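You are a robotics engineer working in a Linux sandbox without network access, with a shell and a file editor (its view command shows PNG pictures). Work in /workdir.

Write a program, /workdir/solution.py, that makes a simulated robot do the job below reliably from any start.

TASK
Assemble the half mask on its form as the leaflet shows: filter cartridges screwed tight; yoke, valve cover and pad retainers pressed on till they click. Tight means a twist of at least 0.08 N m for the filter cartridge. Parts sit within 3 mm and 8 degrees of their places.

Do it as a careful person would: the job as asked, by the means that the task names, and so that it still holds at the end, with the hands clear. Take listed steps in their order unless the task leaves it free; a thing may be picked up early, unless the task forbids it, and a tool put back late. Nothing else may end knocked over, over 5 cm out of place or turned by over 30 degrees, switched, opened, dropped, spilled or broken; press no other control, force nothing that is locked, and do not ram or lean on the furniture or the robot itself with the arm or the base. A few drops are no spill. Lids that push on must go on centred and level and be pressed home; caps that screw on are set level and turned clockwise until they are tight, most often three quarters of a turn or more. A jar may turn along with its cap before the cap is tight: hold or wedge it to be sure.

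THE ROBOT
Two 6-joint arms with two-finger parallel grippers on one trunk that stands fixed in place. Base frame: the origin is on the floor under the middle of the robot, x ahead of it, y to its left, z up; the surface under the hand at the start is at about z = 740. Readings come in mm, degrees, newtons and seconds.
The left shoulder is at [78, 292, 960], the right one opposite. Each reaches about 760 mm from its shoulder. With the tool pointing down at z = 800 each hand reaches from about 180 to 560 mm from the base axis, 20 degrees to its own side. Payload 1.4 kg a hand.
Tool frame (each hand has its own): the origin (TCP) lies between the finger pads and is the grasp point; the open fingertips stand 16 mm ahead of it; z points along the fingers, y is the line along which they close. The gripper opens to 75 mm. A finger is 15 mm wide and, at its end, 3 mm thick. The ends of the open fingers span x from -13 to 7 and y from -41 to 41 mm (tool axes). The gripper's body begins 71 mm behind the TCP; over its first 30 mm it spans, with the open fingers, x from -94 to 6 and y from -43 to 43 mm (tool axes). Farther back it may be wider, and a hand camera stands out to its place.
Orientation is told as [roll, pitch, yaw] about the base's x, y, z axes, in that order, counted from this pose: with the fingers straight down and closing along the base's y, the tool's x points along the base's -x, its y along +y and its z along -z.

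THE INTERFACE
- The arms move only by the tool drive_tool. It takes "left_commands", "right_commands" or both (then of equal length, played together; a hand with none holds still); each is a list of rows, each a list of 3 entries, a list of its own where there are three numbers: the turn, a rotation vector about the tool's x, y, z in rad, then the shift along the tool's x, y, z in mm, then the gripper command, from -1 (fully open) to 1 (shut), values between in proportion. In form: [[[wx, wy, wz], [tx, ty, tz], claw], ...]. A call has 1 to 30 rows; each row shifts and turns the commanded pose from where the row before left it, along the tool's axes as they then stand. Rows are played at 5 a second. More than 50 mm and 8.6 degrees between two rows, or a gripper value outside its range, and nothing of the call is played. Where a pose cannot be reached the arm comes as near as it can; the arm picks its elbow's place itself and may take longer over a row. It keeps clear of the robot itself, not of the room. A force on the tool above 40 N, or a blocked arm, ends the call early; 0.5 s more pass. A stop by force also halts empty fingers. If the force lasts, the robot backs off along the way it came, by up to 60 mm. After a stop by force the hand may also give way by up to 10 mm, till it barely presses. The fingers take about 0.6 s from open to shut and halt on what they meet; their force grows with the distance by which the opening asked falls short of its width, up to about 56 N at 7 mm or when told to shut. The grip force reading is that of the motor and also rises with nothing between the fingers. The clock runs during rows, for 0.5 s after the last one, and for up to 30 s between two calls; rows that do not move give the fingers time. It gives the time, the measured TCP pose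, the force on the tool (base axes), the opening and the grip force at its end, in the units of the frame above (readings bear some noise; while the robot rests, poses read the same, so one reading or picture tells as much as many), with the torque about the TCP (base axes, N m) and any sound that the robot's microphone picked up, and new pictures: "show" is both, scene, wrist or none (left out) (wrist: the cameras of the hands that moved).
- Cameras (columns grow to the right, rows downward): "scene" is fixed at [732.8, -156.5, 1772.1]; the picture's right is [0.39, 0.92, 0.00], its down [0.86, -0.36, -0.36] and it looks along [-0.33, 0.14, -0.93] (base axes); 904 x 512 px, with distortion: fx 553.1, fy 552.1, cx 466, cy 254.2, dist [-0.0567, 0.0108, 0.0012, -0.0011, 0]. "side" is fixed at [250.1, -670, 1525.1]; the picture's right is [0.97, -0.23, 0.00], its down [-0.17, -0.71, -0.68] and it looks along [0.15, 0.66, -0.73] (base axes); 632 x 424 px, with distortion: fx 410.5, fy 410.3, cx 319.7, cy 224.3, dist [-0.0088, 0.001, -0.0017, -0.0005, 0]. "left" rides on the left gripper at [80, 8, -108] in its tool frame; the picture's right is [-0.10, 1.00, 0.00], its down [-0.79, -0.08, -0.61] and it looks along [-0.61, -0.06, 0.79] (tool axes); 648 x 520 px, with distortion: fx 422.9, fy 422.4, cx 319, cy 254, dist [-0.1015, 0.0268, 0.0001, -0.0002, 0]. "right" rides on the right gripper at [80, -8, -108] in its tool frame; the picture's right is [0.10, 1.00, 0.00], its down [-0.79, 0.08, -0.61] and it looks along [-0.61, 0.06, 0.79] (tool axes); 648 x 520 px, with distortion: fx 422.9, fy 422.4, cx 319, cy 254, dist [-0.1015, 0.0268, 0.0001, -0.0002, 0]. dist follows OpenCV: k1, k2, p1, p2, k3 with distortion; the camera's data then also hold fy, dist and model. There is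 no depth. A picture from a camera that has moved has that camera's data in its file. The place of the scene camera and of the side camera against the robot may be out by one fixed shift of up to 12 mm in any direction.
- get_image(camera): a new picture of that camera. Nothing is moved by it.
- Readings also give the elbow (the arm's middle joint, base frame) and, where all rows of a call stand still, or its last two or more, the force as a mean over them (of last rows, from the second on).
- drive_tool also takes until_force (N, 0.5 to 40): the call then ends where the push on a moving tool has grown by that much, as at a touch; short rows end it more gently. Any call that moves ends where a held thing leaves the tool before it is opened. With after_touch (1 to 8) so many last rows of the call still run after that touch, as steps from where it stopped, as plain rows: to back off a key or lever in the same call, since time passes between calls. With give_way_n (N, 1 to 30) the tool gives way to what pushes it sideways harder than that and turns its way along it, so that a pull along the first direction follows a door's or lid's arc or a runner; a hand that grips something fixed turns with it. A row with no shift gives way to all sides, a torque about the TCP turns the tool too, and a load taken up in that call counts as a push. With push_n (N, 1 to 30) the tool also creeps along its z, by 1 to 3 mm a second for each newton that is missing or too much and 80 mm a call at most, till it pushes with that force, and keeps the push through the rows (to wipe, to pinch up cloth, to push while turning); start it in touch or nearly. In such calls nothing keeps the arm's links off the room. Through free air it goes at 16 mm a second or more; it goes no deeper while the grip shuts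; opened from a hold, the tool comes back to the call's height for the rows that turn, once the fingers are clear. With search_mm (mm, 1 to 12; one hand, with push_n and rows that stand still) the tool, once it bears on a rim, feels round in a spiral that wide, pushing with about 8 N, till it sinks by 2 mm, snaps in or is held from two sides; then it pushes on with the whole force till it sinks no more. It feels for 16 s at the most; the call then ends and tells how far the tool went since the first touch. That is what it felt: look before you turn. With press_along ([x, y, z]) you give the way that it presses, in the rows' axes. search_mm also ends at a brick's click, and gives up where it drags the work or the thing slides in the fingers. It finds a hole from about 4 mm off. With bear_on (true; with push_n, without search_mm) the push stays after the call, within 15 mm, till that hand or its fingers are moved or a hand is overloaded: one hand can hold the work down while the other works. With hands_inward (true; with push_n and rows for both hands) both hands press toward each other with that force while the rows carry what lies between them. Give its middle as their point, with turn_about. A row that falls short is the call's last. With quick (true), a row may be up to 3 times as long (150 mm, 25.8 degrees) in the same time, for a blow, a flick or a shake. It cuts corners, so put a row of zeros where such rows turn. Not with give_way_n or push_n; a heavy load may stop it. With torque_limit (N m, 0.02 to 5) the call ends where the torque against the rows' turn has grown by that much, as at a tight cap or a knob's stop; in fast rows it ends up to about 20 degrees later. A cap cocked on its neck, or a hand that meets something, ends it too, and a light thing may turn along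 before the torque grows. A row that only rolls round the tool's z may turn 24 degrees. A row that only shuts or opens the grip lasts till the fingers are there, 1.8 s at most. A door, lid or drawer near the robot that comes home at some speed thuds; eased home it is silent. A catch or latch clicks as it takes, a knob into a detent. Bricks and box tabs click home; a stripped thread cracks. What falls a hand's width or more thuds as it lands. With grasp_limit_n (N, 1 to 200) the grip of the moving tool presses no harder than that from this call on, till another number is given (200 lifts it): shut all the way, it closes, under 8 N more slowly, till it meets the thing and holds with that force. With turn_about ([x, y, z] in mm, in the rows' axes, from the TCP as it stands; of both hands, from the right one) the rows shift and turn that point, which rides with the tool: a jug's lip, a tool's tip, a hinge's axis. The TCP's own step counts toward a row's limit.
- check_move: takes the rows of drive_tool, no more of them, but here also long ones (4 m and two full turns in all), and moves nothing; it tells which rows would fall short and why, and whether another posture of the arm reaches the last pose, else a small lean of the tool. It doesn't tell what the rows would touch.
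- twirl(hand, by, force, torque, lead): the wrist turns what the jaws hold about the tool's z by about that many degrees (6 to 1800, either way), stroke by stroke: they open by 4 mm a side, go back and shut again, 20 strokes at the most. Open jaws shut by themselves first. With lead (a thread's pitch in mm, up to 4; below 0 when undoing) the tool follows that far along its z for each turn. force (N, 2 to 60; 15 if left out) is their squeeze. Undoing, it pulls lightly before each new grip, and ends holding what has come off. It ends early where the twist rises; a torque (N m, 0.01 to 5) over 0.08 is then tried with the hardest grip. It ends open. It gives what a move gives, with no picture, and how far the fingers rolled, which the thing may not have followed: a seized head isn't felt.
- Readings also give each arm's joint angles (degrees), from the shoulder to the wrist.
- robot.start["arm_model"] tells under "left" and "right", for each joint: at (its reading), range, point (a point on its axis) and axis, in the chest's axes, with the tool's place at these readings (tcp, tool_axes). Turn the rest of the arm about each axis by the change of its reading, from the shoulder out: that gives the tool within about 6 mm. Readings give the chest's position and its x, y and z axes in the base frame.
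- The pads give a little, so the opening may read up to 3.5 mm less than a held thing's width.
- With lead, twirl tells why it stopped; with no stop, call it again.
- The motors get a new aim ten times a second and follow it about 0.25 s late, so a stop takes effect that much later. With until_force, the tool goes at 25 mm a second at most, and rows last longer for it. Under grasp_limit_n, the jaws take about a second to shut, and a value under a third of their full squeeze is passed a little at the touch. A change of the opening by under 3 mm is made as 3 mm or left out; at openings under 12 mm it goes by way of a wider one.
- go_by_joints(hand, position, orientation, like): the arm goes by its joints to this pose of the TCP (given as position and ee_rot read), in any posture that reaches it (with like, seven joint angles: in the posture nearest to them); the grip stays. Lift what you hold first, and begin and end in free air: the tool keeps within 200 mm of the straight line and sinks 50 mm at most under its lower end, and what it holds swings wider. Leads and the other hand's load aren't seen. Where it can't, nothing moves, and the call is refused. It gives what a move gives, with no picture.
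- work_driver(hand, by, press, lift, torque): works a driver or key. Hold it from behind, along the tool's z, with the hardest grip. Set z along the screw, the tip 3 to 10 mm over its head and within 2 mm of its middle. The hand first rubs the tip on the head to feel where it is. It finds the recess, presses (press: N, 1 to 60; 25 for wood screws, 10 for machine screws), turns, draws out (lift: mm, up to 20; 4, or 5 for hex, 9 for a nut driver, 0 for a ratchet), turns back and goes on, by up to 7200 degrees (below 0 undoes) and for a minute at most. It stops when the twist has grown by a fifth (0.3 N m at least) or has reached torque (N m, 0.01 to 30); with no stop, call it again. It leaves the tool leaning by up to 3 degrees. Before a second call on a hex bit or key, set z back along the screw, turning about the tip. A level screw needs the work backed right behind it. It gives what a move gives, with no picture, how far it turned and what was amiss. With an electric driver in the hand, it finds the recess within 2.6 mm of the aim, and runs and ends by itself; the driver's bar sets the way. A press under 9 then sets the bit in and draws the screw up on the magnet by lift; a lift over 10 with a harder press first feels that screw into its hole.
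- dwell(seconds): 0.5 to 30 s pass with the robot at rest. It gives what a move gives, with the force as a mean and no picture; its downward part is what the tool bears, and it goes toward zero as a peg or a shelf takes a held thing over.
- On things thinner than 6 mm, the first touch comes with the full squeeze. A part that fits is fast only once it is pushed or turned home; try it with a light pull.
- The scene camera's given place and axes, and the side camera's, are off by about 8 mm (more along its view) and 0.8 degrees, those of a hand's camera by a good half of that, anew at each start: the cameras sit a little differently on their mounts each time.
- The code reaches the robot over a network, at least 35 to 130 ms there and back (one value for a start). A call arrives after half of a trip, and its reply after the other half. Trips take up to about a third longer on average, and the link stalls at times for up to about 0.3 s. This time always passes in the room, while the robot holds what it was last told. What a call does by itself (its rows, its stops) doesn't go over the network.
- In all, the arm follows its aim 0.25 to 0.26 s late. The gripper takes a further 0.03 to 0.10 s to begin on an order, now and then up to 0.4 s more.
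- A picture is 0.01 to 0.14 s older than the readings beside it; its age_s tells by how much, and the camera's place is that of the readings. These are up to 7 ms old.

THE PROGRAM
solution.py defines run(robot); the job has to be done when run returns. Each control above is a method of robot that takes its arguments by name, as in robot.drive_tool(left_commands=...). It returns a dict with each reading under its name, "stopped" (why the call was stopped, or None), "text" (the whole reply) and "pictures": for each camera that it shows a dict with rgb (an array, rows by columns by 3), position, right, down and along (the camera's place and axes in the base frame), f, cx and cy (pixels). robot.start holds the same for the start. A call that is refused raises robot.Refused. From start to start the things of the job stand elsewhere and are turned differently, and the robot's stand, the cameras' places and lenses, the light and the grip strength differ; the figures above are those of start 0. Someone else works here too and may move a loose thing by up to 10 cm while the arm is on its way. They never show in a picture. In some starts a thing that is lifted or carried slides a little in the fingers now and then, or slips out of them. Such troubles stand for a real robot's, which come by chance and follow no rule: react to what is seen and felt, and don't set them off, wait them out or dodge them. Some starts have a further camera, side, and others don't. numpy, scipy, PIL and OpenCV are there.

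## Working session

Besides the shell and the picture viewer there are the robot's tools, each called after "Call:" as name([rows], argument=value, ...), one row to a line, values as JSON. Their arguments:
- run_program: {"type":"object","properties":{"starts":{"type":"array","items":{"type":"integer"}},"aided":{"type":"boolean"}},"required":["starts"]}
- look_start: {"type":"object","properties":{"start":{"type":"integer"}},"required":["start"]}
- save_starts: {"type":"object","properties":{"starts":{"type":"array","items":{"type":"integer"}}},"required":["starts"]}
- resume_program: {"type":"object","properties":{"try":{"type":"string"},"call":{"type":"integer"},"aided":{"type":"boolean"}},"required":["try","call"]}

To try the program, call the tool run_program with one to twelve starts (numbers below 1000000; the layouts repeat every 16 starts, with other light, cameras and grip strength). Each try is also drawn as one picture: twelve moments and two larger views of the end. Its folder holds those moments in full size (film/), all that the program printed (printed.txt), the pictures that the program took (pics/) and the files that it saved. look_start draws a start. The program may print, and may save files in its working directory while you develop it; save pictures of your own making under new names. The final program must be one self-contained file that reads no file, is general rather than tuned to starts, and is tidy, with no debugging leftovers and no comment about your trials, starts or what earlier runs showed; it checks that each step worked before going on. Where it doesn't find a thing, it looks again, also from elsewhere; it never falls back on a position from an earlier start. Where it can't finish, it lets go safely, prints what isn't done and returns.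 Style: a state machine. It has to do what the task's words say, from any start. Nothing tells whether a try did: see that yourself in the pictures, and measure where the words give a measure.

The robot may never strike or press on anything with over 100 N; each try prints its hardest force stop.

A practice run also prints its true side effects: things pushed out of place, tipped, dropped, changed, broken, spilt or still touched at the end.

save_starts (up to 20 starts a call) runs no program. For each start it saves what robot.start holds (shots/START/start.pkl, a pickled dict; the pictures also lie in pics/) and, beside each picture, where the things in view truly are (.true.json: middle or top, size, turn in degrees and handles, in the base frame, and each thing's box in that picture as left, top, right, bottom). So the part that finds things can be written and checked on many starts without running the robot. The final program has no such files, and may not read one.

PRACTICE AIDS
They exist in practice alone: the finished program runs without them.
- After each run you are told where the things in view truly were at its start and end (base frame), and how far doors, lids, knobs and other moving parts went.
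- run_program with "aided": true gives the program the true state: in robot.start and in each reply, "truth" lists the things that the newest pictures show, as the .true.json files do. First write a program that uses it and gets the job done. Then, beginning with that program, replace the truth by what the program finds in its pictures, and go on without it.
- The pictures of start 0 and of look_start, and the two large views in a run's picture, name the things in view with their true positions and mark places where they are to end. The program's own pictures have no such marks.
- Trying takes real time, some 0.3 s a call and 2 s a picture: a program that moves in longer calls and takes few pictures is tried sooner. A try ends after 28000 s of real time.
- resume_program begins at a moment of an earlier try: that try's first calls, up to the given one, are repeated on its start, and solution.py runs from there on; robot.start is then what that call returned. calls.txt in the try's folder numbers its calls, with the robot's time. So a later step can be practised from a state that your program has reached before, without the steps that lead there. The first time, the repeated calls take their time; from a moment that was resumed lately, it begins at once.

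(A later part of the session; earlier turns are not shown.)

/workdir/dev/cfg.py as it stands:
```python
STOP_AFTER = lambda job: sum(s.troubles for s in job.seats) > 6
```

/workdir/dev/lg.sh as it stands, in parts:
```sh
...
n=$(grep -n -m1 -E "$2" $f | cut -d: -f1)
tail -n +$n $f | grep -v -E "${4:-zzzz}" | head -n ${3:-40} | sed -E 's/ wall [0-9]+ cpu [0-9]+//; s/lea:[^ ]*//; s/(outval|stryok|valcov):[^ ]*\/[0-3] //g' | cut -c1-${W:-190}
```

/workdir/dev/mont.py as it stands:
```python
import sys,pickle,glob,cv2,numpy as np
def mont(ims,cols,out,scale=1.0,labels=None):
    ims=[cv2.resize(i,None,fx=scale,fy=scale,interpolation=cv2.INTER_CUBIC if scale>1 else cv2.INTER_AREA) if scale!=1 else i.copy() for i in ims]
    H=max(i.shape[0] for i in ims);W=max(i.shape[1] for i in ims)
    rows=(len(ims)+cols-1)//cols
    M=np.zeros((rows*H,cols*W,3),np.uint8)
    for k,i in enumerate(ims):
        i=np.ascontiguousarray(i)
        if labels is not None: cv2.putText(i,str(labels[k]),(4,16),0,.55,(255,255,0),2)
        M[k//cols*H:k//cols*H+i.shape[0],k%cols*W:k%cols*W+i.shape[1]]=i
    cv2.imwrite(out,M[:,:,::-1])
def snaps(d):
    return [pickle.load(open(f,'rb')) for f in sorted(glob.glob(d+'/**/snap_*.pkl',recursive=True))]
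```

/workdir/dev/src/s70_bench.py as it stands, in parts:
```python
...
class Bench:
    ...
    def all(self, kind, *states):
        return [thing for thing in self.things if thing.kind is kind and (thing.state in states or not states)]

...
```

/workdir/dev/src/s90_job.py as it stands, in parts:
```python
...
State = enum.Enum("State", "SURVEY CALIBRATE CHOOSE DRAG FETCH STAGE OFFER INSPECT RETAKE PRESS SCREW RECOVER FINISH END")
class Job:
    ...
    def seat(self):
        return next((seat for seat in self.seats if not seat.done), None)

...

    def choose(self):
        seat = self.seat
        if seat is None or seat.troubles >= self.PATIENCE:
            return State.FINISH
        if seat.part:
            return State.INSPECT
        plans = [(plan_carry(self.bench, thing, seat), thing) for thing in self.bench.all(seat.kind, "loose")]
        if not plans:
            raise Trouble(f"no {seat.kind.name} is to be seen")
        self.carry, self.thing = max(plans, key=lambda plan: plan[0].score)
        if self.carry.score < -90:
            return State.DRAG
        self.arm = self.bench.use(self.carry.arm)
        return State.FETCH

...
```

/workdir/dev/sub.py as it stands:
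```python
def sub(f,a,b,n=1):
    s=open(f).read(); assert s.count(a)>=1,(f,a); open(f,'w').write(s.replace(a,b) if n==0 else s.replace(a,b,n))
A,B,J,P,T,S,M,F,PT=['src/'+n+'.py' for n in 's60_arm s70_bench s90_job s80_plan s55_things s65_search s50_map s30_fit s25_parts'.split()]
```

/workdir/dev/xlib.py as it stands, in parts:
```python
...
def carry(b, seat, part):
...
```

```bash
cd /workdir/dev; grep -n -E '^==|^!!' ../runs/051_start104/log.txt | sed -E 's/ wall [0-9]+ cpu [0-9]+//; s/\|.*//' | tail -62 | tr '\n' ';' | cut -c1-3500; cat src/s30_fit.py
```

```text
369:== c454 t708 PRESS valve cover left ;381:== c471 t738 CHOOSE cartridge right ;383:== c471 t738 FETCH cartridge right ;391:== c487 t763 OFFER cartridge right ;404:== c515 t796 INSPECT cartridge right ;408:== c516 t796 RETAKE cartridge right ;409:!! The cartridge is not on its seat.;414:== c531 t820 OFFER cartridge right ;440:== c576 t866 INSPECT cartridge right ;444:== c577 t866 SCREW cartridge right ;496:== c649 t1025 CHOOSE cartridge right ;498:== c649 t1025 FETCH cartridge right ;506:== c664 t1048 OFFER cartridge right ;521:== c678 t1068 INSPECT cartridge right ;525:== c679 t1068 SCREW cartridge right ;587:== c774 t1264 CHOOSE dust pad left ;589:== c774 t1264 FETCH dust pad left ;596:== c788 t1286 OFFER dust pad left ;616:== c816 t1320 INSPECT dust pad left ;620:== c817 t1320 RETAKE dust pad left ;621:!! The dust pad is not on its seat.;626:!! RETAKE: the fingers met the dust pad badly, at 0 mm;627:== c825 t1336 RECOVER dust pad left ;628:== c827 t1340 SURVEY dust pad left ;630:== c839 t1371 CHOOSE dust pad left ;632:== c840 t1378 FETCH dust pad right ;639:== c855 t1400 OFFER dust pad right ;642:!! OFFER: the dust pad slipped out of the fingers;643:== c856 t1405 RECOVER dust pad right ;645:== c857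 t1406 SURVEY dust pad right ;647:== c875 t1449 CHOOSE dust pad right ;649:== c875 t1449 FETCH dust pad left ;652:!! FETCH: the dust pad is not where it was;653:== c878 t1458 RECOVER dust pad left ;654:== c880 t1462 SURVEY dust pad left ;656:== c898 t1505 CHOOSE dust pad left ;658:== c898 t1505 FETCH dust pad left ;660:!! FETCH: the dust pad is not where it was;661:== c901 t1514 RECOVER dust pad left ;663:== c903 t1518 SURVEY dust pad left ;665:== c925 t1572 CHOOSE dust pad left ;666:== c925 t1572 DRAG dust pad left ;667:!! DRAG: the dust pad is out of reach;668:== c925 t1572 RECOVER dust pad left ;669:== c926 t1574 SURVEY dust pad left ;671:== c948 t1624 CHOOSE dust pad left ;672:== c948 t1624 DRAG dust pad left ;673:!! DRAG: the dust pad is out of reach;674:== c948 t1624 RECOVER dust pad left ;675:== c949 t1627 SURVEY dust pad left ;677:== c971 t1677 CHOOSE dust pad left ;678:== c971 t1677 DRAG dust pad left ;679:!! DRAG: the dust pad is out of reach;680:== c971 t1677 RECOVER dust pad left ;681:== c972 t1679 SURVEY dust pad left ;684:== c994 t1729 CHOOSE dust pad left ;685:== c994 t1729 FINISH dust pad left ;686:!! Not done: the dust pad is not fitted.;687:!! Not done: the dust pad is not fitted.;688:!! Not done: the retainer is not fitted.;689:!! Not done: the retainer is not fitted.;690:== end c995 t1734 wall 1291 done 8 troubles [1, 1, 1, 1, 0, 1, 1, 0, 8, 0, 0, 0];

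# ---------------------------------------------------------------- pictures and model fitting

class Picture:
    """One picture with its camera; `pose` is the camera's given place in the base frame."""

    def __init__(self, data):
        self.rgb = cv2.GaussianBlur(data["rgb"].astype(np.float32), (0, 0), 0.6)
        self.focal = np.array([data["f"], data.get("fy", data["f"])], float)
        self.centre = np.array([data["cx"], data["cy"]], float)
        self.dist = np.array(data.get("dist", np.zeros(5)), float)
        self.pose = pose(data["position"], nearest_rotation(np.array([data["right"], data["down"], data["along"]], float).T))
        self.size = np.array(self.rgb.shape[1::-1])
        self.blocked = np.zeros(self.rgb.shape[:2], np.uint8)
        self.tool = None

    def project(self, points):
        """Pixels of points in the camera's frame."""
        k1, k2, p1, p2, k3 = self.dist
        x, y = (np.clip(points[..., i] / np.maximum(points[..., 2], 1.0), -3, 3) for i in (0, 1))
        r2 = x * x + y * y
        bend = np.minimum(r2, 1.5)
        radial = 1 + bend * (k1 + bend * (k2 + bend * k3))
        u = x * radial + 2 * p1 * x * y + p2 * (r2 + 2 * x * x)
        v = y * radial + 2 * p2 * x * y + p1 * (r2 + 2 * y * y)
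        return np.stack([u, v], -1) * self.focal + self.centre

    def rays(self, pixels):
        matrix = np.array([[self.focal[0], 0, self.centre[0]], [0, self.focal[1], self.centre[1]], [0, 0, 1]])
        flat = cv2.undistortPoints(np.array(pixels, float).reshape(-1, 1, 2), matrix, self.dist)[:, 0]
        return np.c_[flat, np.ones(len(flat))]

    def sample(self, pixels, image=None):
        pixels = pixels.astype(np.float32)
        return cv2.remap(self.rgb if image is None else image, pixels[..., 0], pixels[..., 1],
                         cv2.INTER_LINEAR, borderMode=cv2.BORDER_REPLICATE)

    def mask_hand(self, eye, width):
        """Mark what the hand covers; `eye` is the camera's pose in the tool frame."""
        self.tool, patches = eye, [[(6.5, y, z) for y, z in ((-75, -62), (75, -62), (75, -105), (-75, -105))]]
        for side in (-1, 1):
            corners = finger_corners(width, side)
            patches += [corners[[0, 1, 2, 3, 4, 8]], corners[4:], corners[:8]]
        for corners in patches:
            border = np.concatenate([np.linspace(a, b, 8) for a, b in zip(corners, np.roll(corners, -1, 0))])
            cv2.fillPoly(self.blocked, [np.rint(self.project(apply(inv(eye), border))).astype(np.int32)], 1)
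        self.blocked = cv2.dilate(self.blocked, np.ones((7, 7), np.uint8))

    def mask_balls(self, balls):
        """Mark what spheres (x, y, z, radius; base frame) cover."""
        seen = apply(inv(self.pose), balls[:, :3])
        for (u, v), (x, y, z), radius in zip(self.project(seen), seen, balls[:, 3]):
            if z > radius:
                cv2.circle(self.blocked, (int(u), int(v)), int(radius * self.focal[0] / z * np.sqrt(np.hypot(np.hypot(x, y), z) / z)), 1, -1)

    def shows(self, points):
        """Which points (camera frame) lie in the picture and are not behind the hand."""
        pixels = self.project(points)
        inside = ((pixels > 3) & (pixels < self.size - 4)).all(-1) & (points[..., 2] > 20)
        u, v = np.moveaxis(np.clip(pixels, 0, self.size - 1).astype(int), -1, 0)
        in_front = self.tool is not None and apply(self.tool, points)[..., 0] > TIP[0] + 3
        return inside & ((self.blocked[v, u] == 0) | in_front)


class Outline:
    """The edge points of a shape at pose T (camera frame) that a picture should show."""

    def __init__(self, picture, shape, T, hiders=(), most=900):
        points, normals, hues, weights = shape.seen_from(inv(T)[:3, 3])
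        seen = apply(T, points)
        pixels = picture.project(seen)
        keep = picture.shows(seen)
        for other, place in hiders:
            back = inv(place)
            keep[keep] = ~other.hides(apply(back, seen[keep]), back[:3, 3], np.arange(1.0, 150, 2.0))
        keep = np.flatnonzero(keep)
        keep = keep[np.linspace(0, len(keep) - 1, min(most, len(keep))).astype(int)]
        self.points, self.pixels, self.hues, self.weights = (v[keep] for v in (points, pixels, hues, weights))
        seen, normals = seen[keep], normals[keep] @ T[:3, :3].T
        along = unit(picture.project(seen + 0.1 * unit(np.cross(normals, seen))) - self.pixels)
        across = along[:, ::-1] * (1, -1)
        self.across = across * np.sign((across * (picture.project(seen + 0.1 * normals) - self.pixels)).sum(1))[:, None]
        self.along = along


def contrast(slope, level, hues):
    """Edge strength (about 0 to 1) from colour slopes across an edge and the local brightness."""
    weights = HUE_WEIGHTS[hues].reshape((len(hues),) + (1,) * (slope.ndim - 2) + (3,))
    plain = 0.5 * np.sqrt((slope ** 2).mean(-1))
    strength = np.where(weights.any(-1), (slope * weights).sum(-1), plain)
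    return strength, np.clip(np.tanh(strength / (0.06 * (level + 25))), 0, 1)


def edge_candidates(picture, outline, reach, count=4):
    """For each outline point the best few edges across it: offsets (px) and strengths."""
    steps = np.arange(-reach - 1, reach + 1.01, 0.5)
    line = outline.pixels[:, None] + outline.across[:, None] * steps[:, None]
    colour = sum(picture.sample(line + outline.along[:, None] * t) for t in (-1.3, 0, 1.3)) / 3
    level = ndimage.uniform_filter1d(colour.mean(-1), 9, axis=1)[:, 1:-1]
    raw, strength = contrast(colour[:, 2:] - colour[:, :-2], level, outline.hues)
    before, here, after = raw[:, :-2], raw[:, 1:-1], raw[:, 2:]
    strength = strength[:, 1:-1] * ((here > before) & (here >= after))
    offsets = steps[2:-2] + 0.25 * (after - before) / np.maximum(2 * here - before - after, 1e-3) * (strength > 0)
    best = np.argsort(-strength * np.exp(-0.5 * (offsets / reach) ** 2), axis=1)[:, :count]
    return np.take_along_axis(offsets, best, 1), np.take_along_axis(strength, best, 1)


def best_shift(picture, outline, reach):
    """The picture shift (px) that lays an outline best on the edges, and its score."""
    stride = 2 if reach > 12 else 1
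    smooth = cv2.GaussianBlur(picture.rgb, (0, 0), 0.6 * stride)
    slopes = np.dstack([cv2.Sobel(smooth, cv2.CV_32F, *d, scale=1 / 8) for d in ((1, 0), (0, 1))] + [smooth.mean(-1)])
    slopes[picture.blocked > 0, :6] = 0
    grid = np.arange(-reach, reach + 1, stride)
    shifts = np.stack(np.meshgrid(grid, grid), -1).reshape(-1, 2)
    pick = np.linspace(0, len(outline.pixels) - 1, min(260, len(outline.pixels))).astype(int)
    u, v = np.moveaxis(np.clip(np.rint(outline.pixels[pick, None]).astype(int) + shifts, 0, picture.size - 1), -1, 0)
    local, across = slopes[v, u], outline.across[pick, None, :].astype(np.float32)
    slope = local[..., :3] * across[..., :1] + local[..., 3:6] * across[..., 1:]
    sideways = np.abs(local[..., :3] * across[..., 1:] - local[..., 3:6] * across[..., :1]).mean(-1)
    straight = 1 / (1 + (2 * sideways / (np.abs(slope).mean(-1) + 0.5)) ** 2)
    weights = outline.weights[pick] * np.where(outline.hues[pick] > 0, 1.0, 0.5)
    scores = weights @ (contrast(slope, local[..., 6], outline.hues[pick])[1] * straight) / weights.sum()
    scores *= 1 - 0.1 * (shifts ** 2).sum(1) / reach ** 2
    return shifts[scores.argmax()], scores.max()


def spread(T, shift=(0, 0, 0), turn=(0, 0, 0), camera_shift=0.0, camera_turn=0.0):
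    """Covariance of a pose T (camera frame): its own play (mm, degrees, own axes) and the camera's."""
    own = np.kron(np.eye(2), T[:3, :3]) * np.r_[np.multiply(turn, np.ones(3)) * DEG, np.multiply(shift, np.ones(3))]
    camera = np.block([[np.eye(3) * camera_turn * DEG, np.zeros((3, 3))],
                       [-skew(T[:3, 3]) * camera_turn * DEG, np.eye(3) * camera_shift]])
    return own @ own.T + camera @ camera.T + np.diag([1e-8] * 3 + [1e-4] * 3)


def difference(T, T0):
    return np.r_[rotvec(T[:3, :3] @ T0[:3, :3].T), T[:3, 3] - T0[:3, 3]]


def stepped(T, step):
    return pose(T[:3, 3] + step[3:], rot(step[:3]) @ T[:3, :3])


def pixel_jacobian(picture, T, points):
    seen = apply(T, points)
    flat = np.stack([picture.project(seen + 0.05 * e) - picture.project(seen - 0.05 * e) for e in np.eye(3)], -1) * 10
    return np.concatenate([np.cross((seen - T[:3, 3])[:, None], flat), flat], -1)


class Fit:
    """A shape laid on a picture: pose T in the camera's frame, its covariance, and how well it fits."""

    def __init__(self, picture, shape, guess, covariance, search=0, hiders=(), start=None, reaches=(7, 4, 3)):
        self.T, self.covariance, self.score, self.count = guess if start is None else start, covariance, 0.0, 0
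        prior = np.linalg.inv(covariance)
        if search:
            outline = Outline(picture, shape, self.T, hiders)
            if len(outline.points) < 12:
                return
            shift, _ = best_shift(picture, outline, search)
            J = pixel_jacobian(picture, self.T, outline.points).reshape(-1, 6)
            weight = 2.0 / len(outline.points)
            self.T = stepped(self.T, np.linalg.solve(weight * J.T @ J + prior, weight * J.T @ np.tile(shift, len(J) // 2)))
        for reach in reaches:
            outline = Outline(picture, shape, self.T, hiders)
            if len(outline.points) < 12:
                self.score = 0.0
                return
            offsets, strengths = edge_candidates(picture, outline, reach)
            J = (pixel_jacobian(picture, self.T, outline.points) * outline.across[..., None]).sum(1)
            error, step = difference(self.T, guess), np.zeros(6)
            for width in np.geomspace(reach * 0.45, max(0.6, reach * 0.2), 7):
                miss = offsets - (J @ step)[:, None]
                belief = strengths ** 2 * np.exp(-0.5 * (miss / width) ** 2)
                belief /= belief.sum(1, keepdims=True) + 0.06
                weight = outline.weights * belief.sum(1) / (6 * width ** 2)
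                pull = outline.weights * (belief * miss).sum(1) / (6 * width ** 2)
                information = (J.T * weight) @ J + prior
                step += np.linalg.solve(information, J.T @ pull - prior @ (error + step))
            self.T = stepped(self.T, step)
        miss = offsets - (J @ step)[:, None]
        self.hits = (np.minimum(strengths * 2.5, 1) * np.exp(-0.5 * (miss / 0.9) ** 2)).max(1)
        self.outline, self.count = outline, len(self.hits)
        self.score = float(np.average(self.hits, weights=outline.weights))
        self.covariance = np.linalg.inv(information)
        self.surprise = float(np.sqrt((error + step) @ prior @ (error + step)))
```

```bash
cd /workdir/dev; sed -n 587,645p ../runs/051_start104/log.txt | sed -E 's/ wall [0-9]+ cpu [0-9]+//; s/lea:[^ ]*//; s/(outval|stryok|valcov|inlval):[^ ]*\/[0-3] //g' | cut -c1-200; cat vv.py
```

```text
== c774 t1264 CHOOSE dust pad left | masfac:554,-20,783/-91/0 filcar:556,-60,826/1/0 filcar:557,20,826/106/0 
  plan dust pad [ 340.05 -214.81] 22.2 left tilt 35.0 w 44 spot None
== c774 t1264 FETCH dust pad left | masfac:554,-20,783/-91/0 filcar:556,-60,826/1/0 filcar:557,20,826/106/0 
    v149 see dust pad OK s 0.76 n 104 sur 4.1 at [ 337.8 -213.9  738. ] 0.0 drift [-1.1  2.9 -6.8]
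      settle 1 [ 0.3  1.2 -1.2]
    v150 see dust pad OK s 0.76 n 105 sur 4.0 at [ 337.3 -214.5  738.1] 0.0 drift [-0.7  3.5 -6.7]
      settle 1 [-0.3  0.2  0.3]
    v151 see dust pad OK s 0.77 n 106 sur 4.0 at [ 337.3 -214.5  738.1] 0.0 drift [-0.   4.4 -7.1]
    v152 load dust pad OK s 0.85 n 88 sur 0.7 moved [ 0.2 -0.2 -0.3] [-0.1  0.9  0.1] w 32.0
== c788 t1286 OFFER dust pad left | masfac:554,-20,783/-91/0 filcar:556,-60,826/1/0 filcar:557,20,826/106/0
    v153 see cartridge OK s 0.86 n 301 sur 1.3 at [558.6  18.9 806.5] 0.0 drift [-0.4 -1.4  0.9]
    v153 load dust pad OK s 0.79 n 88 sur 1.2 moved [0.6 0.  0.1] [-0.6 -0.2  0.4] w 32.0
   sight [-1.73 -3.24 27.93] [ 0.2 -1.  29.7]
      settle 2 [ 0.  -0.5  0.5]
    v154 see cartridge OK s 0.87 n 264 sur 0.8 at [558.6  18.9 806.5] 0.0 drift [0.7 0.2 1.3]
    v154 load dust pad OK s 0.81 n 88 sur 1.5 moved [ 0.2 -0.1 -0.3] [ 0.3 -0.2 -0.2] w 32.0
   sight [ 0.52  1.42 10.13] [-0.6  0.  30.2]
      settle 1 [-0.   0.5 -0.6]
    v155 see cartridge OK s 0.87 n 260 sur 0.9 at [558.6  18.9 806.5] 0.0 drift [0.9 0.9 1.2]
    v155 load dust pad OK s 0.82 n 88 sur 1.6 moved [ 0.  0. -0.] [-0.2  0.1  0.1] w 32.0
   sight [0.13 1.17 8.08] [ 0.4 -0.1 30.1]
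      settle 5 [-0.5  0.4 -2. ]
    v156 see cartridge OK s 0.86 n 254 sur 0.7 at [558.6  18.9 806.5] 0.0 drift [0.6 0.5 0.7]
    v156 load dust pad OK s 0.81 n 88 sur 1.6 moved [ 0. -0. -0.] [ 0. -0. -0.] w 32.0
   sight [-0.83  0.11  6.67] [-0.  -0.  29.9]
    v157 see cartridge OK s 0.84 n 252 sur 0.8 at [558.6  18.9 806.5] 0.0 drift [0.9 0.7 1.1]
    v157 load dust pad OK s 0.81 n 69 sur 1.2 moved [-0.3  0.1  0.2] [-0.1  0.5  0.1] w 32.0
   sight [ 0.61 -0.37 -0.65] [ 0.6  0.2 30. ]
      relax [] moved [-0.1 -0.8  0.4]
== c816 t1320 INSPECT dust pad left | masfac:554,-20,783/-91/0 duspad:556,20,844/74/1 filcar:556,-60,826/1/0 filcar:557,20,826/106/0 
    v158 see cartridge OK s 0.77 n 236 sur 0.8 at [558.6  18.9 806.5] 0.0 drift [1.2 1.2 0.7]
    v158 see dust pad OK s 0.71 n 81 sur 1.2 at [559.1  18.  838.4] 0.0 drift [0.7 0.9 1.1]
   measure dust pad [ 0.95 -0.55 -0.63]
== c817 t1320 RETAKE dust pad left | masfac:554,-20,783/-91/0 duspad:557,20,844/74/0 filcar:556,-60,826/1/0 filcar:557,20,826/106/0 
!! The dust pad is not on its seat.
      grip [67] moved [ 0.5  0.9 -0.2]
    v159 see cartridge FAIL s 0.39 n 256 sur 0.7 at [558.6  19.  806.6] 0.0 drift [0. 0. 0.]
      settle 1 [-1.  -0.2  0.2]
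      relax [] moved [-0.9 -0.6  0.4]
!! RETAKE: the fingers met the dust pad badly, at 0 mm
== c825 t1336 RECOVER dust pad left | masfac:554,-20,783/-91/0 duspad:557,20,844/74/0 filcar:556,-60,826/1/0 filcar:557,20,826/106/0 
== c827 t1340 SURVEY dust pad left | masfac:554,-20,783/-91/0 duspad:557,20,844/74/0 filcar:556,-60,826/1/0 filcar:557,20,826/106/0 
  things form fix 556,-22 | leafle fix 737,-56 | facepi fix 555,-22 | yoke fix 596,-22 | outlet fix 515,-22 | inlet  fix 557,-62 | inlet  fix 557,17 | valve  fix 516,-21 | cartri fix 558,18 | dust p l
== c839 t1371 CHOOSE dust pad left | masfac:554,-21,783/-91/0 duspad:556,19,844/73/0 filcar:556,-61,826/1/0 filcar:557,19,826/106/0
  plan dust pad [ 489.69 -164.9 ] 20.1 right tilt 38.0 w 44 spot None
== c840 t1378 FETCH dust pad right | masfac:554,-21,783/-91/0 duspad:556,19,844/73/0 filcar:556,-61,826/1/0 filcar:557,19,826/106/0
    v162 see dust pad OK s 0.80 n 105 sur 1.0 at [ 490.9 -163.3  737.7] 0.0 drift [0.7 0.  1.1]
      settle 1 [ 0.1  0.2 -0.4]
    v163 see dust pad OK s 0.82 n 105 sur 0.7 at [ 490.8 -163.2  737.6] 0.0 drift [0.6 0.2 0.7]
      settle 1 [-0.1 -0.5 -0. ]
    v164 see dust pad OK s 0.84 n 106 sur 0.7 at [ 490.8 -163.2  737.6] 0.0 drift [0.6 0.2 0.6]
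    v165 load dust pad OK s 0.89 n 87 sur 1.9 moved [-1.  -0.2 -0.8] [ 0.1  0.5 -0. ] w 32.0
== c855 t1400 OFFER dust pad right | masfac:554,-21,783/-91/0 duspad:488,-162,769/-79/0 duspad:556,19,844/73/0 filcar:556,-61,826/1/0 filcar:557,19,826/106/0 
  t=1405 c856 STOPPED stopped in row 16 (right hand): the held thing left the tool; the commanded pose is now the measured one
  t=1405 c856 reply {'stopped in row 16 (right hand)': 'the held thing left the tool; the commanded pose is now the measured one'}
!! OFFER: the dust pad slipped out of the fingers
== c856 t1405 RECOVER dust pad right | masfac:554,-21,783/-91/0 duspad:488,-162,769/-79/0 duspad:556,19,844/73/0 filcar:556,-61,826/1/0 filcar:557,19,826/106/0 
      grip [24.9] moved [-0.3  0.5 -0.8]
== c857 t1406 SURVEY dust pad right | masfac:554,-21,783/-91/0 duspad:488,-162,769/-79/0 duspad:556,19,844/73/0 filcar:556,-61,826/1/0 filcar:557,19,826/106/0 
import sys,cv2,numpy as np,glob
from mont import mont
# vv.py run n1 n2 ... [crop x0,y0,x1,y1] [cols]
run=glob.glob('/workdir/runs/%s*'%sys.argv[1])[0]; a=sys.argv[2:]; crop=None; cols=2; sc=None
for x in list(a):
    if ',' in x: crop=list(map(int,x.split(','))); a.remove(x)
    elif x.startswith('c'): cols=int(x[1:]); a.remove(x)
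    elif x.startswith('s'): sc=float(x[1:]); a.remove(x)
ims=[cv2.imread(run+'/v%03d.jpg'%int(n))[:,:,::-1] for n in a]
if crop: ims=[i[crop[1]:crop[3],crop[0]:crop[2]] for i in ims]
cols=min(cols,len(ims))
mont(ims,cols,'/tmp/v.png',sc or min(1.0,1400/cols/ims[0].shape[1]),a)
```

```bash
cd /workdir/dev; cp -r src bak/src_051; python - <<'E'
from sub import *
sub(J,'''        if seat.part:
            return State.INSPECT
        plans =''','''        missing = self.bench.all(seat.kind, "missing")
        if seat.hold and not seat.part and missing and seat.troubles % 2 == 0:
            seat.part = missing[0]
        if seat.part:
            return State.INSPECT
        plans =''')
sub(J,'''    def choose(self):
''','''    def choose(self):
        """Plan the next part's carry. One that was put on the seat and is nowhere else to be seen may lie there after all."""
''')
E
./build.sh dbg.py cfg.py; cat src/s50_map.py src/s40_kinematics.py src/s20_shape.py
```

```text
# ---------------------------------------------------------------- what is known about the room and the arms

class Map:
    """A Kalman filter over the arms' joint offsets, the table's height, the scene camera's error and the places of standing things."""

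    OFFSETS = {"left": slice(0, 6), "right": slice(6, 12)}
    SCENE = slice(13, 19)
    SAG = np.array([0, 0.12, 0.04, 1.0, 0.8, 0]) / 100
    PLAY = np.array([0.2, 0.14, 0.14, 0.2, 0.2, 0.25])

    def __init__(self):
        self.state = np.r_[np.tile([0, -1.0, 0, -0.2, 0, 0], 2), 740.0, np.zeros(6)]
        self.cover = np.diag(np.r_[np.tile([1.0, 1.2, 1.3, 1.8, 1.6, 2.2], 2), 2.5, np.repeat((0.7 * DEG, 9), 3)] ** 2)
        self.vantages = {}

    @property
    def table(self):
        return self.state[12]

    def joint_error(self, hand, q):
        """True minus read joint angles: fixed offsets, and the sag under the hand's weight."""
        T, axes, points = chain(hand, q)
        levers = (axes * np.cross(apply(T, (-35, 0, -120)) - points, -Z)).sum(1)
        return self.state[self.OFFSETS[hand]] + self.SAG * levers

    def add(self):
        """Room for one more thing: x, y, height over the table, yaw."""
        self.state, self.cover = np.pad(self.state, (0, 4)), np.pad(self.cover, (0, 4))
        return slice(len(self.state) - 4, len(self.state))

    def put(self, slot, T, doubt):
        self.state[slot] = (*T[:2, 3], T[2, 3] - self.table, yaw_of(T))
        self.cover[slot], self.cover[:, slot] = 0, 0
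        self.cover[slot, slot] = np.diag(np.square(doubt))

    def tie_to_scene(self, slot, camera):
        """A place read from the scene camera's picture shares that camera's error."""
        ray = self.place(slot)[:3, 3] - camera[:3, 3]
        slopes = np.eye(len(self.state))
        slopes[slot, self.SCENE][:2] = (np.eye(3) - np.outer(ray, Z) / ray[2])[:2] @ np.c_[-skew(ray), np.eye(3)]
        self.cover = slopes @ self.cover @ slopes.T

    def loosen(self, slot, doubt):
        self.cover[slot, slot] += np.diag(np.square(doubt))

    def place(self, slot):
        x, y, lift, yaw = self.state[slot]
        return upright((x, y, self.table + lift), yaw)

    def camera(self, view):
        """Where a hand's camera truly was for a picture."""
        return chain(view.hand, view.q + self.joint_error(view.hand, view.q))[0] @ view.tool

    def predict(self, view, slot):
        """A thing's pose in a hand camera's frame, its covariance, and its slopes against the state."""
        tool, axes, points = chain(view.hand, view.q + self.joint_error(view.hand, view.q))
        back, place = inv(tool @ view.tool), self.place(slot)
        R, T = back[:3, :3], back @ place
        H = np.zeros((6, len(self.state)))
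        joints = -DEG * np.vstack([R @ axes.T, R @ np.cross(axes, place[:3, 3] - points).T])
        H[:, self.OFFSETS[view.hand]] = joints
        H[3:, 12] = R @ Z
        H[:, slot] = np.block([[np.zeros((3, 3)), DEG * R[:, 2:]], [R, np.zeros((3, 1))]])
        noise = (joints * self.PLAY) @ (joints * self.PLAY).T + spread(T, 0.3, (0.2, 0.2, 0.1), 0.5, 0.15)
        return T, H @ self.cover @ H.T + noise, H

    def learn(self, view, slot, fit):
        """Take in a fit, unless it is one more of a well known thing from the same place."""
        if np.linalg.norm(view.pose[:3, 3] - self.vantages.get(slot.start, 0)) < 30 and self.cover[slot, slot][0, 0] < 4:
            return
        self.vantages[slot.start] = view.pose[:3, 3]
        T, S, H = self.predict(view, slot)
        gain = self.cover @ H.T @ np.linalg.inv(S)
        self.state += gain @ difference(fit.T, T)
        self.cover -= gain @ (S - fit.covariance) @ gain.T


# ---------------------------------------------------------------- arm geometry

LIMITS = np.array([[-148, 173], [-88, 118], [31, 175], [-88, 88], [2, 178], [-118, 118]], float)
STIFFNESS = np.array([80.0, 80, 80, 10, 10, 10])  # N m / rad
UPPER_ARM, FOREARM, ELBOW_OFFSET, WRIST, HAND, TCP_OFFSET = 264.0, 245.0, 60.0, 73.9, 166.4, 44.0


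def waist(hand):
    return np.array([60.0, 300.0 * SIDE[hand], 960.0])


def chain(hand, q):
    """Tool pose at joint angles q (degrees), with each joint's axis and a point on it."""
    s, (a, b, c, d, e, f) = SIDE[hand], np.multiply(q, DEG)
    out, normal = np.array([np.cos(a), -s * np.sin(a), 0]), np.array([s * np.sin(a), np.cos(a), 0])

    def link(angle):
        return out * np.sin(angle) + Z * np.cos(angle)

    shoulder = waist(hand) + 20 * out
    elbow = shoulder + UPPER_ARM * link(b)
    wrist = elbow + FOREARM * link(b + c) + ELBOW_OFFSET * link(b + c - np.pi / 2)
    ahead, back = link(b + c + d), link(b + c + d + np.pi / 2)
    palm = wrist + WRIST * ahead
    z = ahead * np.sin(e) - s * normal * np.cos(e)
    x = back * np.cos(f) - s * np.cross(z, back) * np.sin(f)
    T = pose(palm + HAND * z + TCP_OFFSET * x, np.c_[x, np.cross(z, x), z])
    return T, np.array([-s * Z, normal, normal, normal, -s * back, -s * z]), np.array([waist(hand), shoulder, elbow, wrist, palm, palm])


def joints_for(hand, T):
    """Joint angles for tool poses (any leading shape); NaN where the arm is too short."""
    s, x, z = SIDE[hand], T[..., :3, 0], T[..., :3, 2]
    palm = T[..., :3, 3] - TCP_OFFSET * x - HAND * z - waist(hand)
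    bearing = np.arctan2(palm[..., 1], palm[..., 0])
    out = np.stack([np.cos(bearing), np.sin(bearing), 0 * bearing], -1)
    tilt = np.arctan2((z * out).sum(-1), -z[..., 2])
    sideways = np.arcsin(np.clip(z[..., 1] * out[..., 0] - z[..., 0] * out[..., 1], -1, 1))
    r, h = np.hypot(palm[..., 0], palm[..., 1]) - WRIST * np.sin(tilt) - 20, palm[..., 2] + WRIST * np.cos(tilt)
    lower = np.hypot(FOREARM, ELBOW_OFFSET)
    cosine = (r * r + h * h - UPPER_ARM ** 2 - lower ** 2) / (2 * UPPER_ARM * lower)
    bend = np.where(cosine < 1, np.arccos(np.clip(cosine, -1, 1)), np.nan)
    shoulder = np.arctan2(r, h) - np.arctan2(lower * np.sin(bend), UPPER_ARM + lower * np.cos(bend))
    elbow = bend + np.arctan2(ELBOW_OFFSET, FOREARM)
    back = -out * np.cos(tilt)[..., None] - Z * np.sin(tilt)[..., None]
    roll = np.arctan2((np.cross(back, x) * z).sum(-1), (back * x).sum(-1))
    return np.stack([-s * bearing, shoulder, elbow, np.pi - tilt - shoulder - elbow, np.pi / 2 + s * sideways, -s * roll], -1) / DEG


def slack(q):
    """Degrees to the nearest joint limit; negative where a pose is out of reach. The elbow's count less, as a straight arm is unsteady."""
    return np.nan_to_num(np.minimum(q - LIMITS[:, 0], LIMITS[:, 1] - q) * (1, 1, 0.65, 1, 1, 1), nan=-99).min(-1)

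# ---------------------------------------------------------------- edge models

# How the colour changes on leaving a material across its outline (weights on R, G, B).
HUES = {
    "any": (0, 0, 0),
    "dark": (0.33, 0.33, 0.33),
    "light": (-0.33, -0.33, -0.33),
    "yellow": (-0.4, -0.3, 0.9),
    "orange": (-0.9, 0.3, 0.5),
    "blue": (1.1, 0.0, -0.9),
    "teal": (1.3, -0.3, -0.9),
    "magenta": (-0.5, 1.1, -0.3),
    "wood": (-0.9, 0.1, 0.7),
    "grey": (-1.0, 2.0, -1.0),
}
HUE_NAMES = list(HUES)
HUE_WEIGHTS = np.array(list(HUES.values()), np.float32)


class Shape:
    """A rigid body as sharp edges, curved surfaces (for outlines) and solids (for hiding)."""

    def __init__(self):
        self.edges, self.surfaces, self.solids = [], [], []

    def edge(self, points, tangents, face_a, face_b, hue, out=None, weight=1.0):
        """An edge between two faces; with `out` its hue holds even where both faces show."""
        painted = out is not None
        columns = [points, tangents, face_a, face_b, out if painted else np.add(face_a, face_b)]
        columns = [np.broadcast_to(np.asarray(c, float), np.shape(points)) for c in columns]
        self.edges.append((np.stack(columns, 1), HUE_NAMES.index(hue), painted, weight))

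    def ring(self, radius, z, face_a, face_b, hue, at=(0, 0), out=None, weight=1.0):
        """A level circle; its faces and `out` are given as (radial, upward) directions."""
        angle = np.linspace(0, 2 * np.pi, max(12, int(radius * 3.2)), endpoint=False)
        radial = np.c_[np.cos(angle), np.sin(angle), 0 * angle]
        a, b, out = [d and unit(radial * d[0] + Z * d[1]) for d in (face_a, face_b, out)]
        self.edge(radial * radius + (*at, z), np.cross(Z, radial), a, b, hue, out, weight)

    def line(self, start, end, face_a, face_b, hue, out=None, weight=1.0, step=1.8):
        start, end = np.array(start, float), np.array(end, float)
        n = max(2, int(np.linalg.norm(end - start) / step))
        points = start + (end - start) * (np.arange(n)[:, None] + 0.75) / (n + 0.5)
        self.edge(points, unit(end - start), face_a, face_b, hue, out, weight)

    def surface(self, grid, hue, weight=1.0):
        """A smooth surface as closed rings, from the bottom up, each anticlockwise."""
        around = np.roll(grid, -1, 1) - np.roll(grid, 1, 1)
        normals = unit(np.cross(around, np.gradient(grid, axis=0)))
        self.surfaces.append((grid, normals, HUE_NAMES.index(hue), weight))

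    def wall(self, radius, z0, z1, hue, at=(0, 0), weight=1.0):
        angle = np.linspace(0, 2 * np.pi, 72, endpoint=False)
        heights = np.linspace(z0 + 0.6, z1 - 0.6, max(2, int((z1 - z0) / 1.6)))
        x, y = at[0] + radius * np.cos(angle), at[1] + radius * np.sin(angle)
        self.surface(np.array([np.c_[x, y, 0 * x + z] for z in heights]), hue, weight)

    def tube(self, outer, z0, z1, at=(0, 0), inner=0.0):
        def inside(p):
            r = np.hypot(p[..., 0] - at[0], p[..., 1] - at[1])
            return (r < outer - 0.25) & (r >= inner + 0.25 * (inner > 0)) & (p[..., 2] > z0 + 0.25) & (p[..., 2] < z1 - 0.25)
        self.solids.append(inside)

    def block(self, low, high):
        low, high = np.add(low, 0.25), np.add(high, -0.25)
        self.solids.append(lambda p: ((p > low) & (p < high)).all(-1))

    def box(self, low, high, hue, weight=1.0, step=1.8, solid=True):
        ends = np.array([low, high], float)
        for k in range(3):
            i, j = (k + 1) % 3, (k + 2) % 3
            for a, b in itertools.product((0, 1), repeat=2):
                line = ends.copy()
                line[:, i], line[:, j] = ends[a, i], ends[b, j]
                faces = np.eye(3)[i] * (2 * a - 1), np.eye(3)[j] * (2 * b - 1)
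                self.line(*line, *faces, hue, weight=weight, step=step)
        if solid:
            self.block(low, high)

    def squashed(self, along, share):
        """This shape, shrunk to `share` of its size along a direction."""
        shape, M = Shape(), np.eye(3) + (share - 1) * np.outer(along, along)
        back = np.linalg.inv(M)
        shape.solids = [lambda p, inside=inside: inside(p @ back) for inside in self.solids]
        shape.edges = [(np.concatenate([data[:, :1] @ M, unit(data[:, 1:2] @ M), unit(data[:, 2:] @ back)], 1), *rest) for data, *rest in self.edges]
        shape.surfaces = [(grid @ M, unit(normals @ back), *rest) for grid, normals, *rest in self.surfaces]
        return shape

    def hides(self, points, eye, reach=np.geomspace(0.7, 130, 44)):
        """Which of the points this shape hides from the eye (with a negative reach: lies behind)."""
        samples = points[:, None] + unit(eye - points)[:, None] * reach[:, None]
        hidden = np.zeros(len(points), bool)
        for inside in self.solids:
            hidden[~hidden] = inside(samples[~hidden]).any(1)
        return hidden

    def seen_from(self, eye):
        """Visible edge points: places, outward normals across the view, hues and weights."""
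        found = []
        for data, hue, painted, weight in self.edges:
            point, tangent, face_a, face_b, out = data.transpose(1, 0, 2)
            view = unit(eye - point)
            a, b = (face_a * view).sum(1), (face_b * view).sum(1)
            normal = np.cross(tangent, view)
            keep = (np.maximum(a, b) > 0.03) & (np.linalg.norm(normal, axis=1) > 0.15)
            normal = unit(normal) * np.sign((normal * out).sum(1))[:, None]
            outline = painted | (np.minimum(a, b) < 0)
            weights = weight * np.where(outline, 1.0, (0.25 if hue else 0.5) * (np.minimum(a, b) > 0.15))
            if hue and not painted:
                backed = outline & self.hides(point + 0.7 * normal, eye, -np.geomspace(1.5, 90, 24))
                outline, weights = outline & ~backed, np.where(backed, 0.3, 1.0) * weights
            keep &= weights > 0
            found.append((point[keep], normal[keep], (hue * outline)[keep], weights[keep]))
        for grid, normals, hue, weight in self.surfaces:
            facing = (normals * (eye - grid)).sum(-1)
            for axis in (0, 1):
                after = np.roll(facing, -1, axis)
                crossing = facing * after < 0
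                if axis == 0:
                    crossing[-1] = False
                share = (facing[crossing] / (facing - after)[crossing])[:, None]
                point, normal = [v[crossing] * (1 - share) + np.roll(v, -1, axis)[crossing] * share for v in (grid, normals)]
                n = len(point)
                found.append((point, unit(normal), np.full(n, hue), np.full(n, weight)))
        columns = [np.concatenate(c) for c in zip(*found)]
        shown = ~self.hides(columns[0], eye)
        return [c[shown] for c in columns]
```

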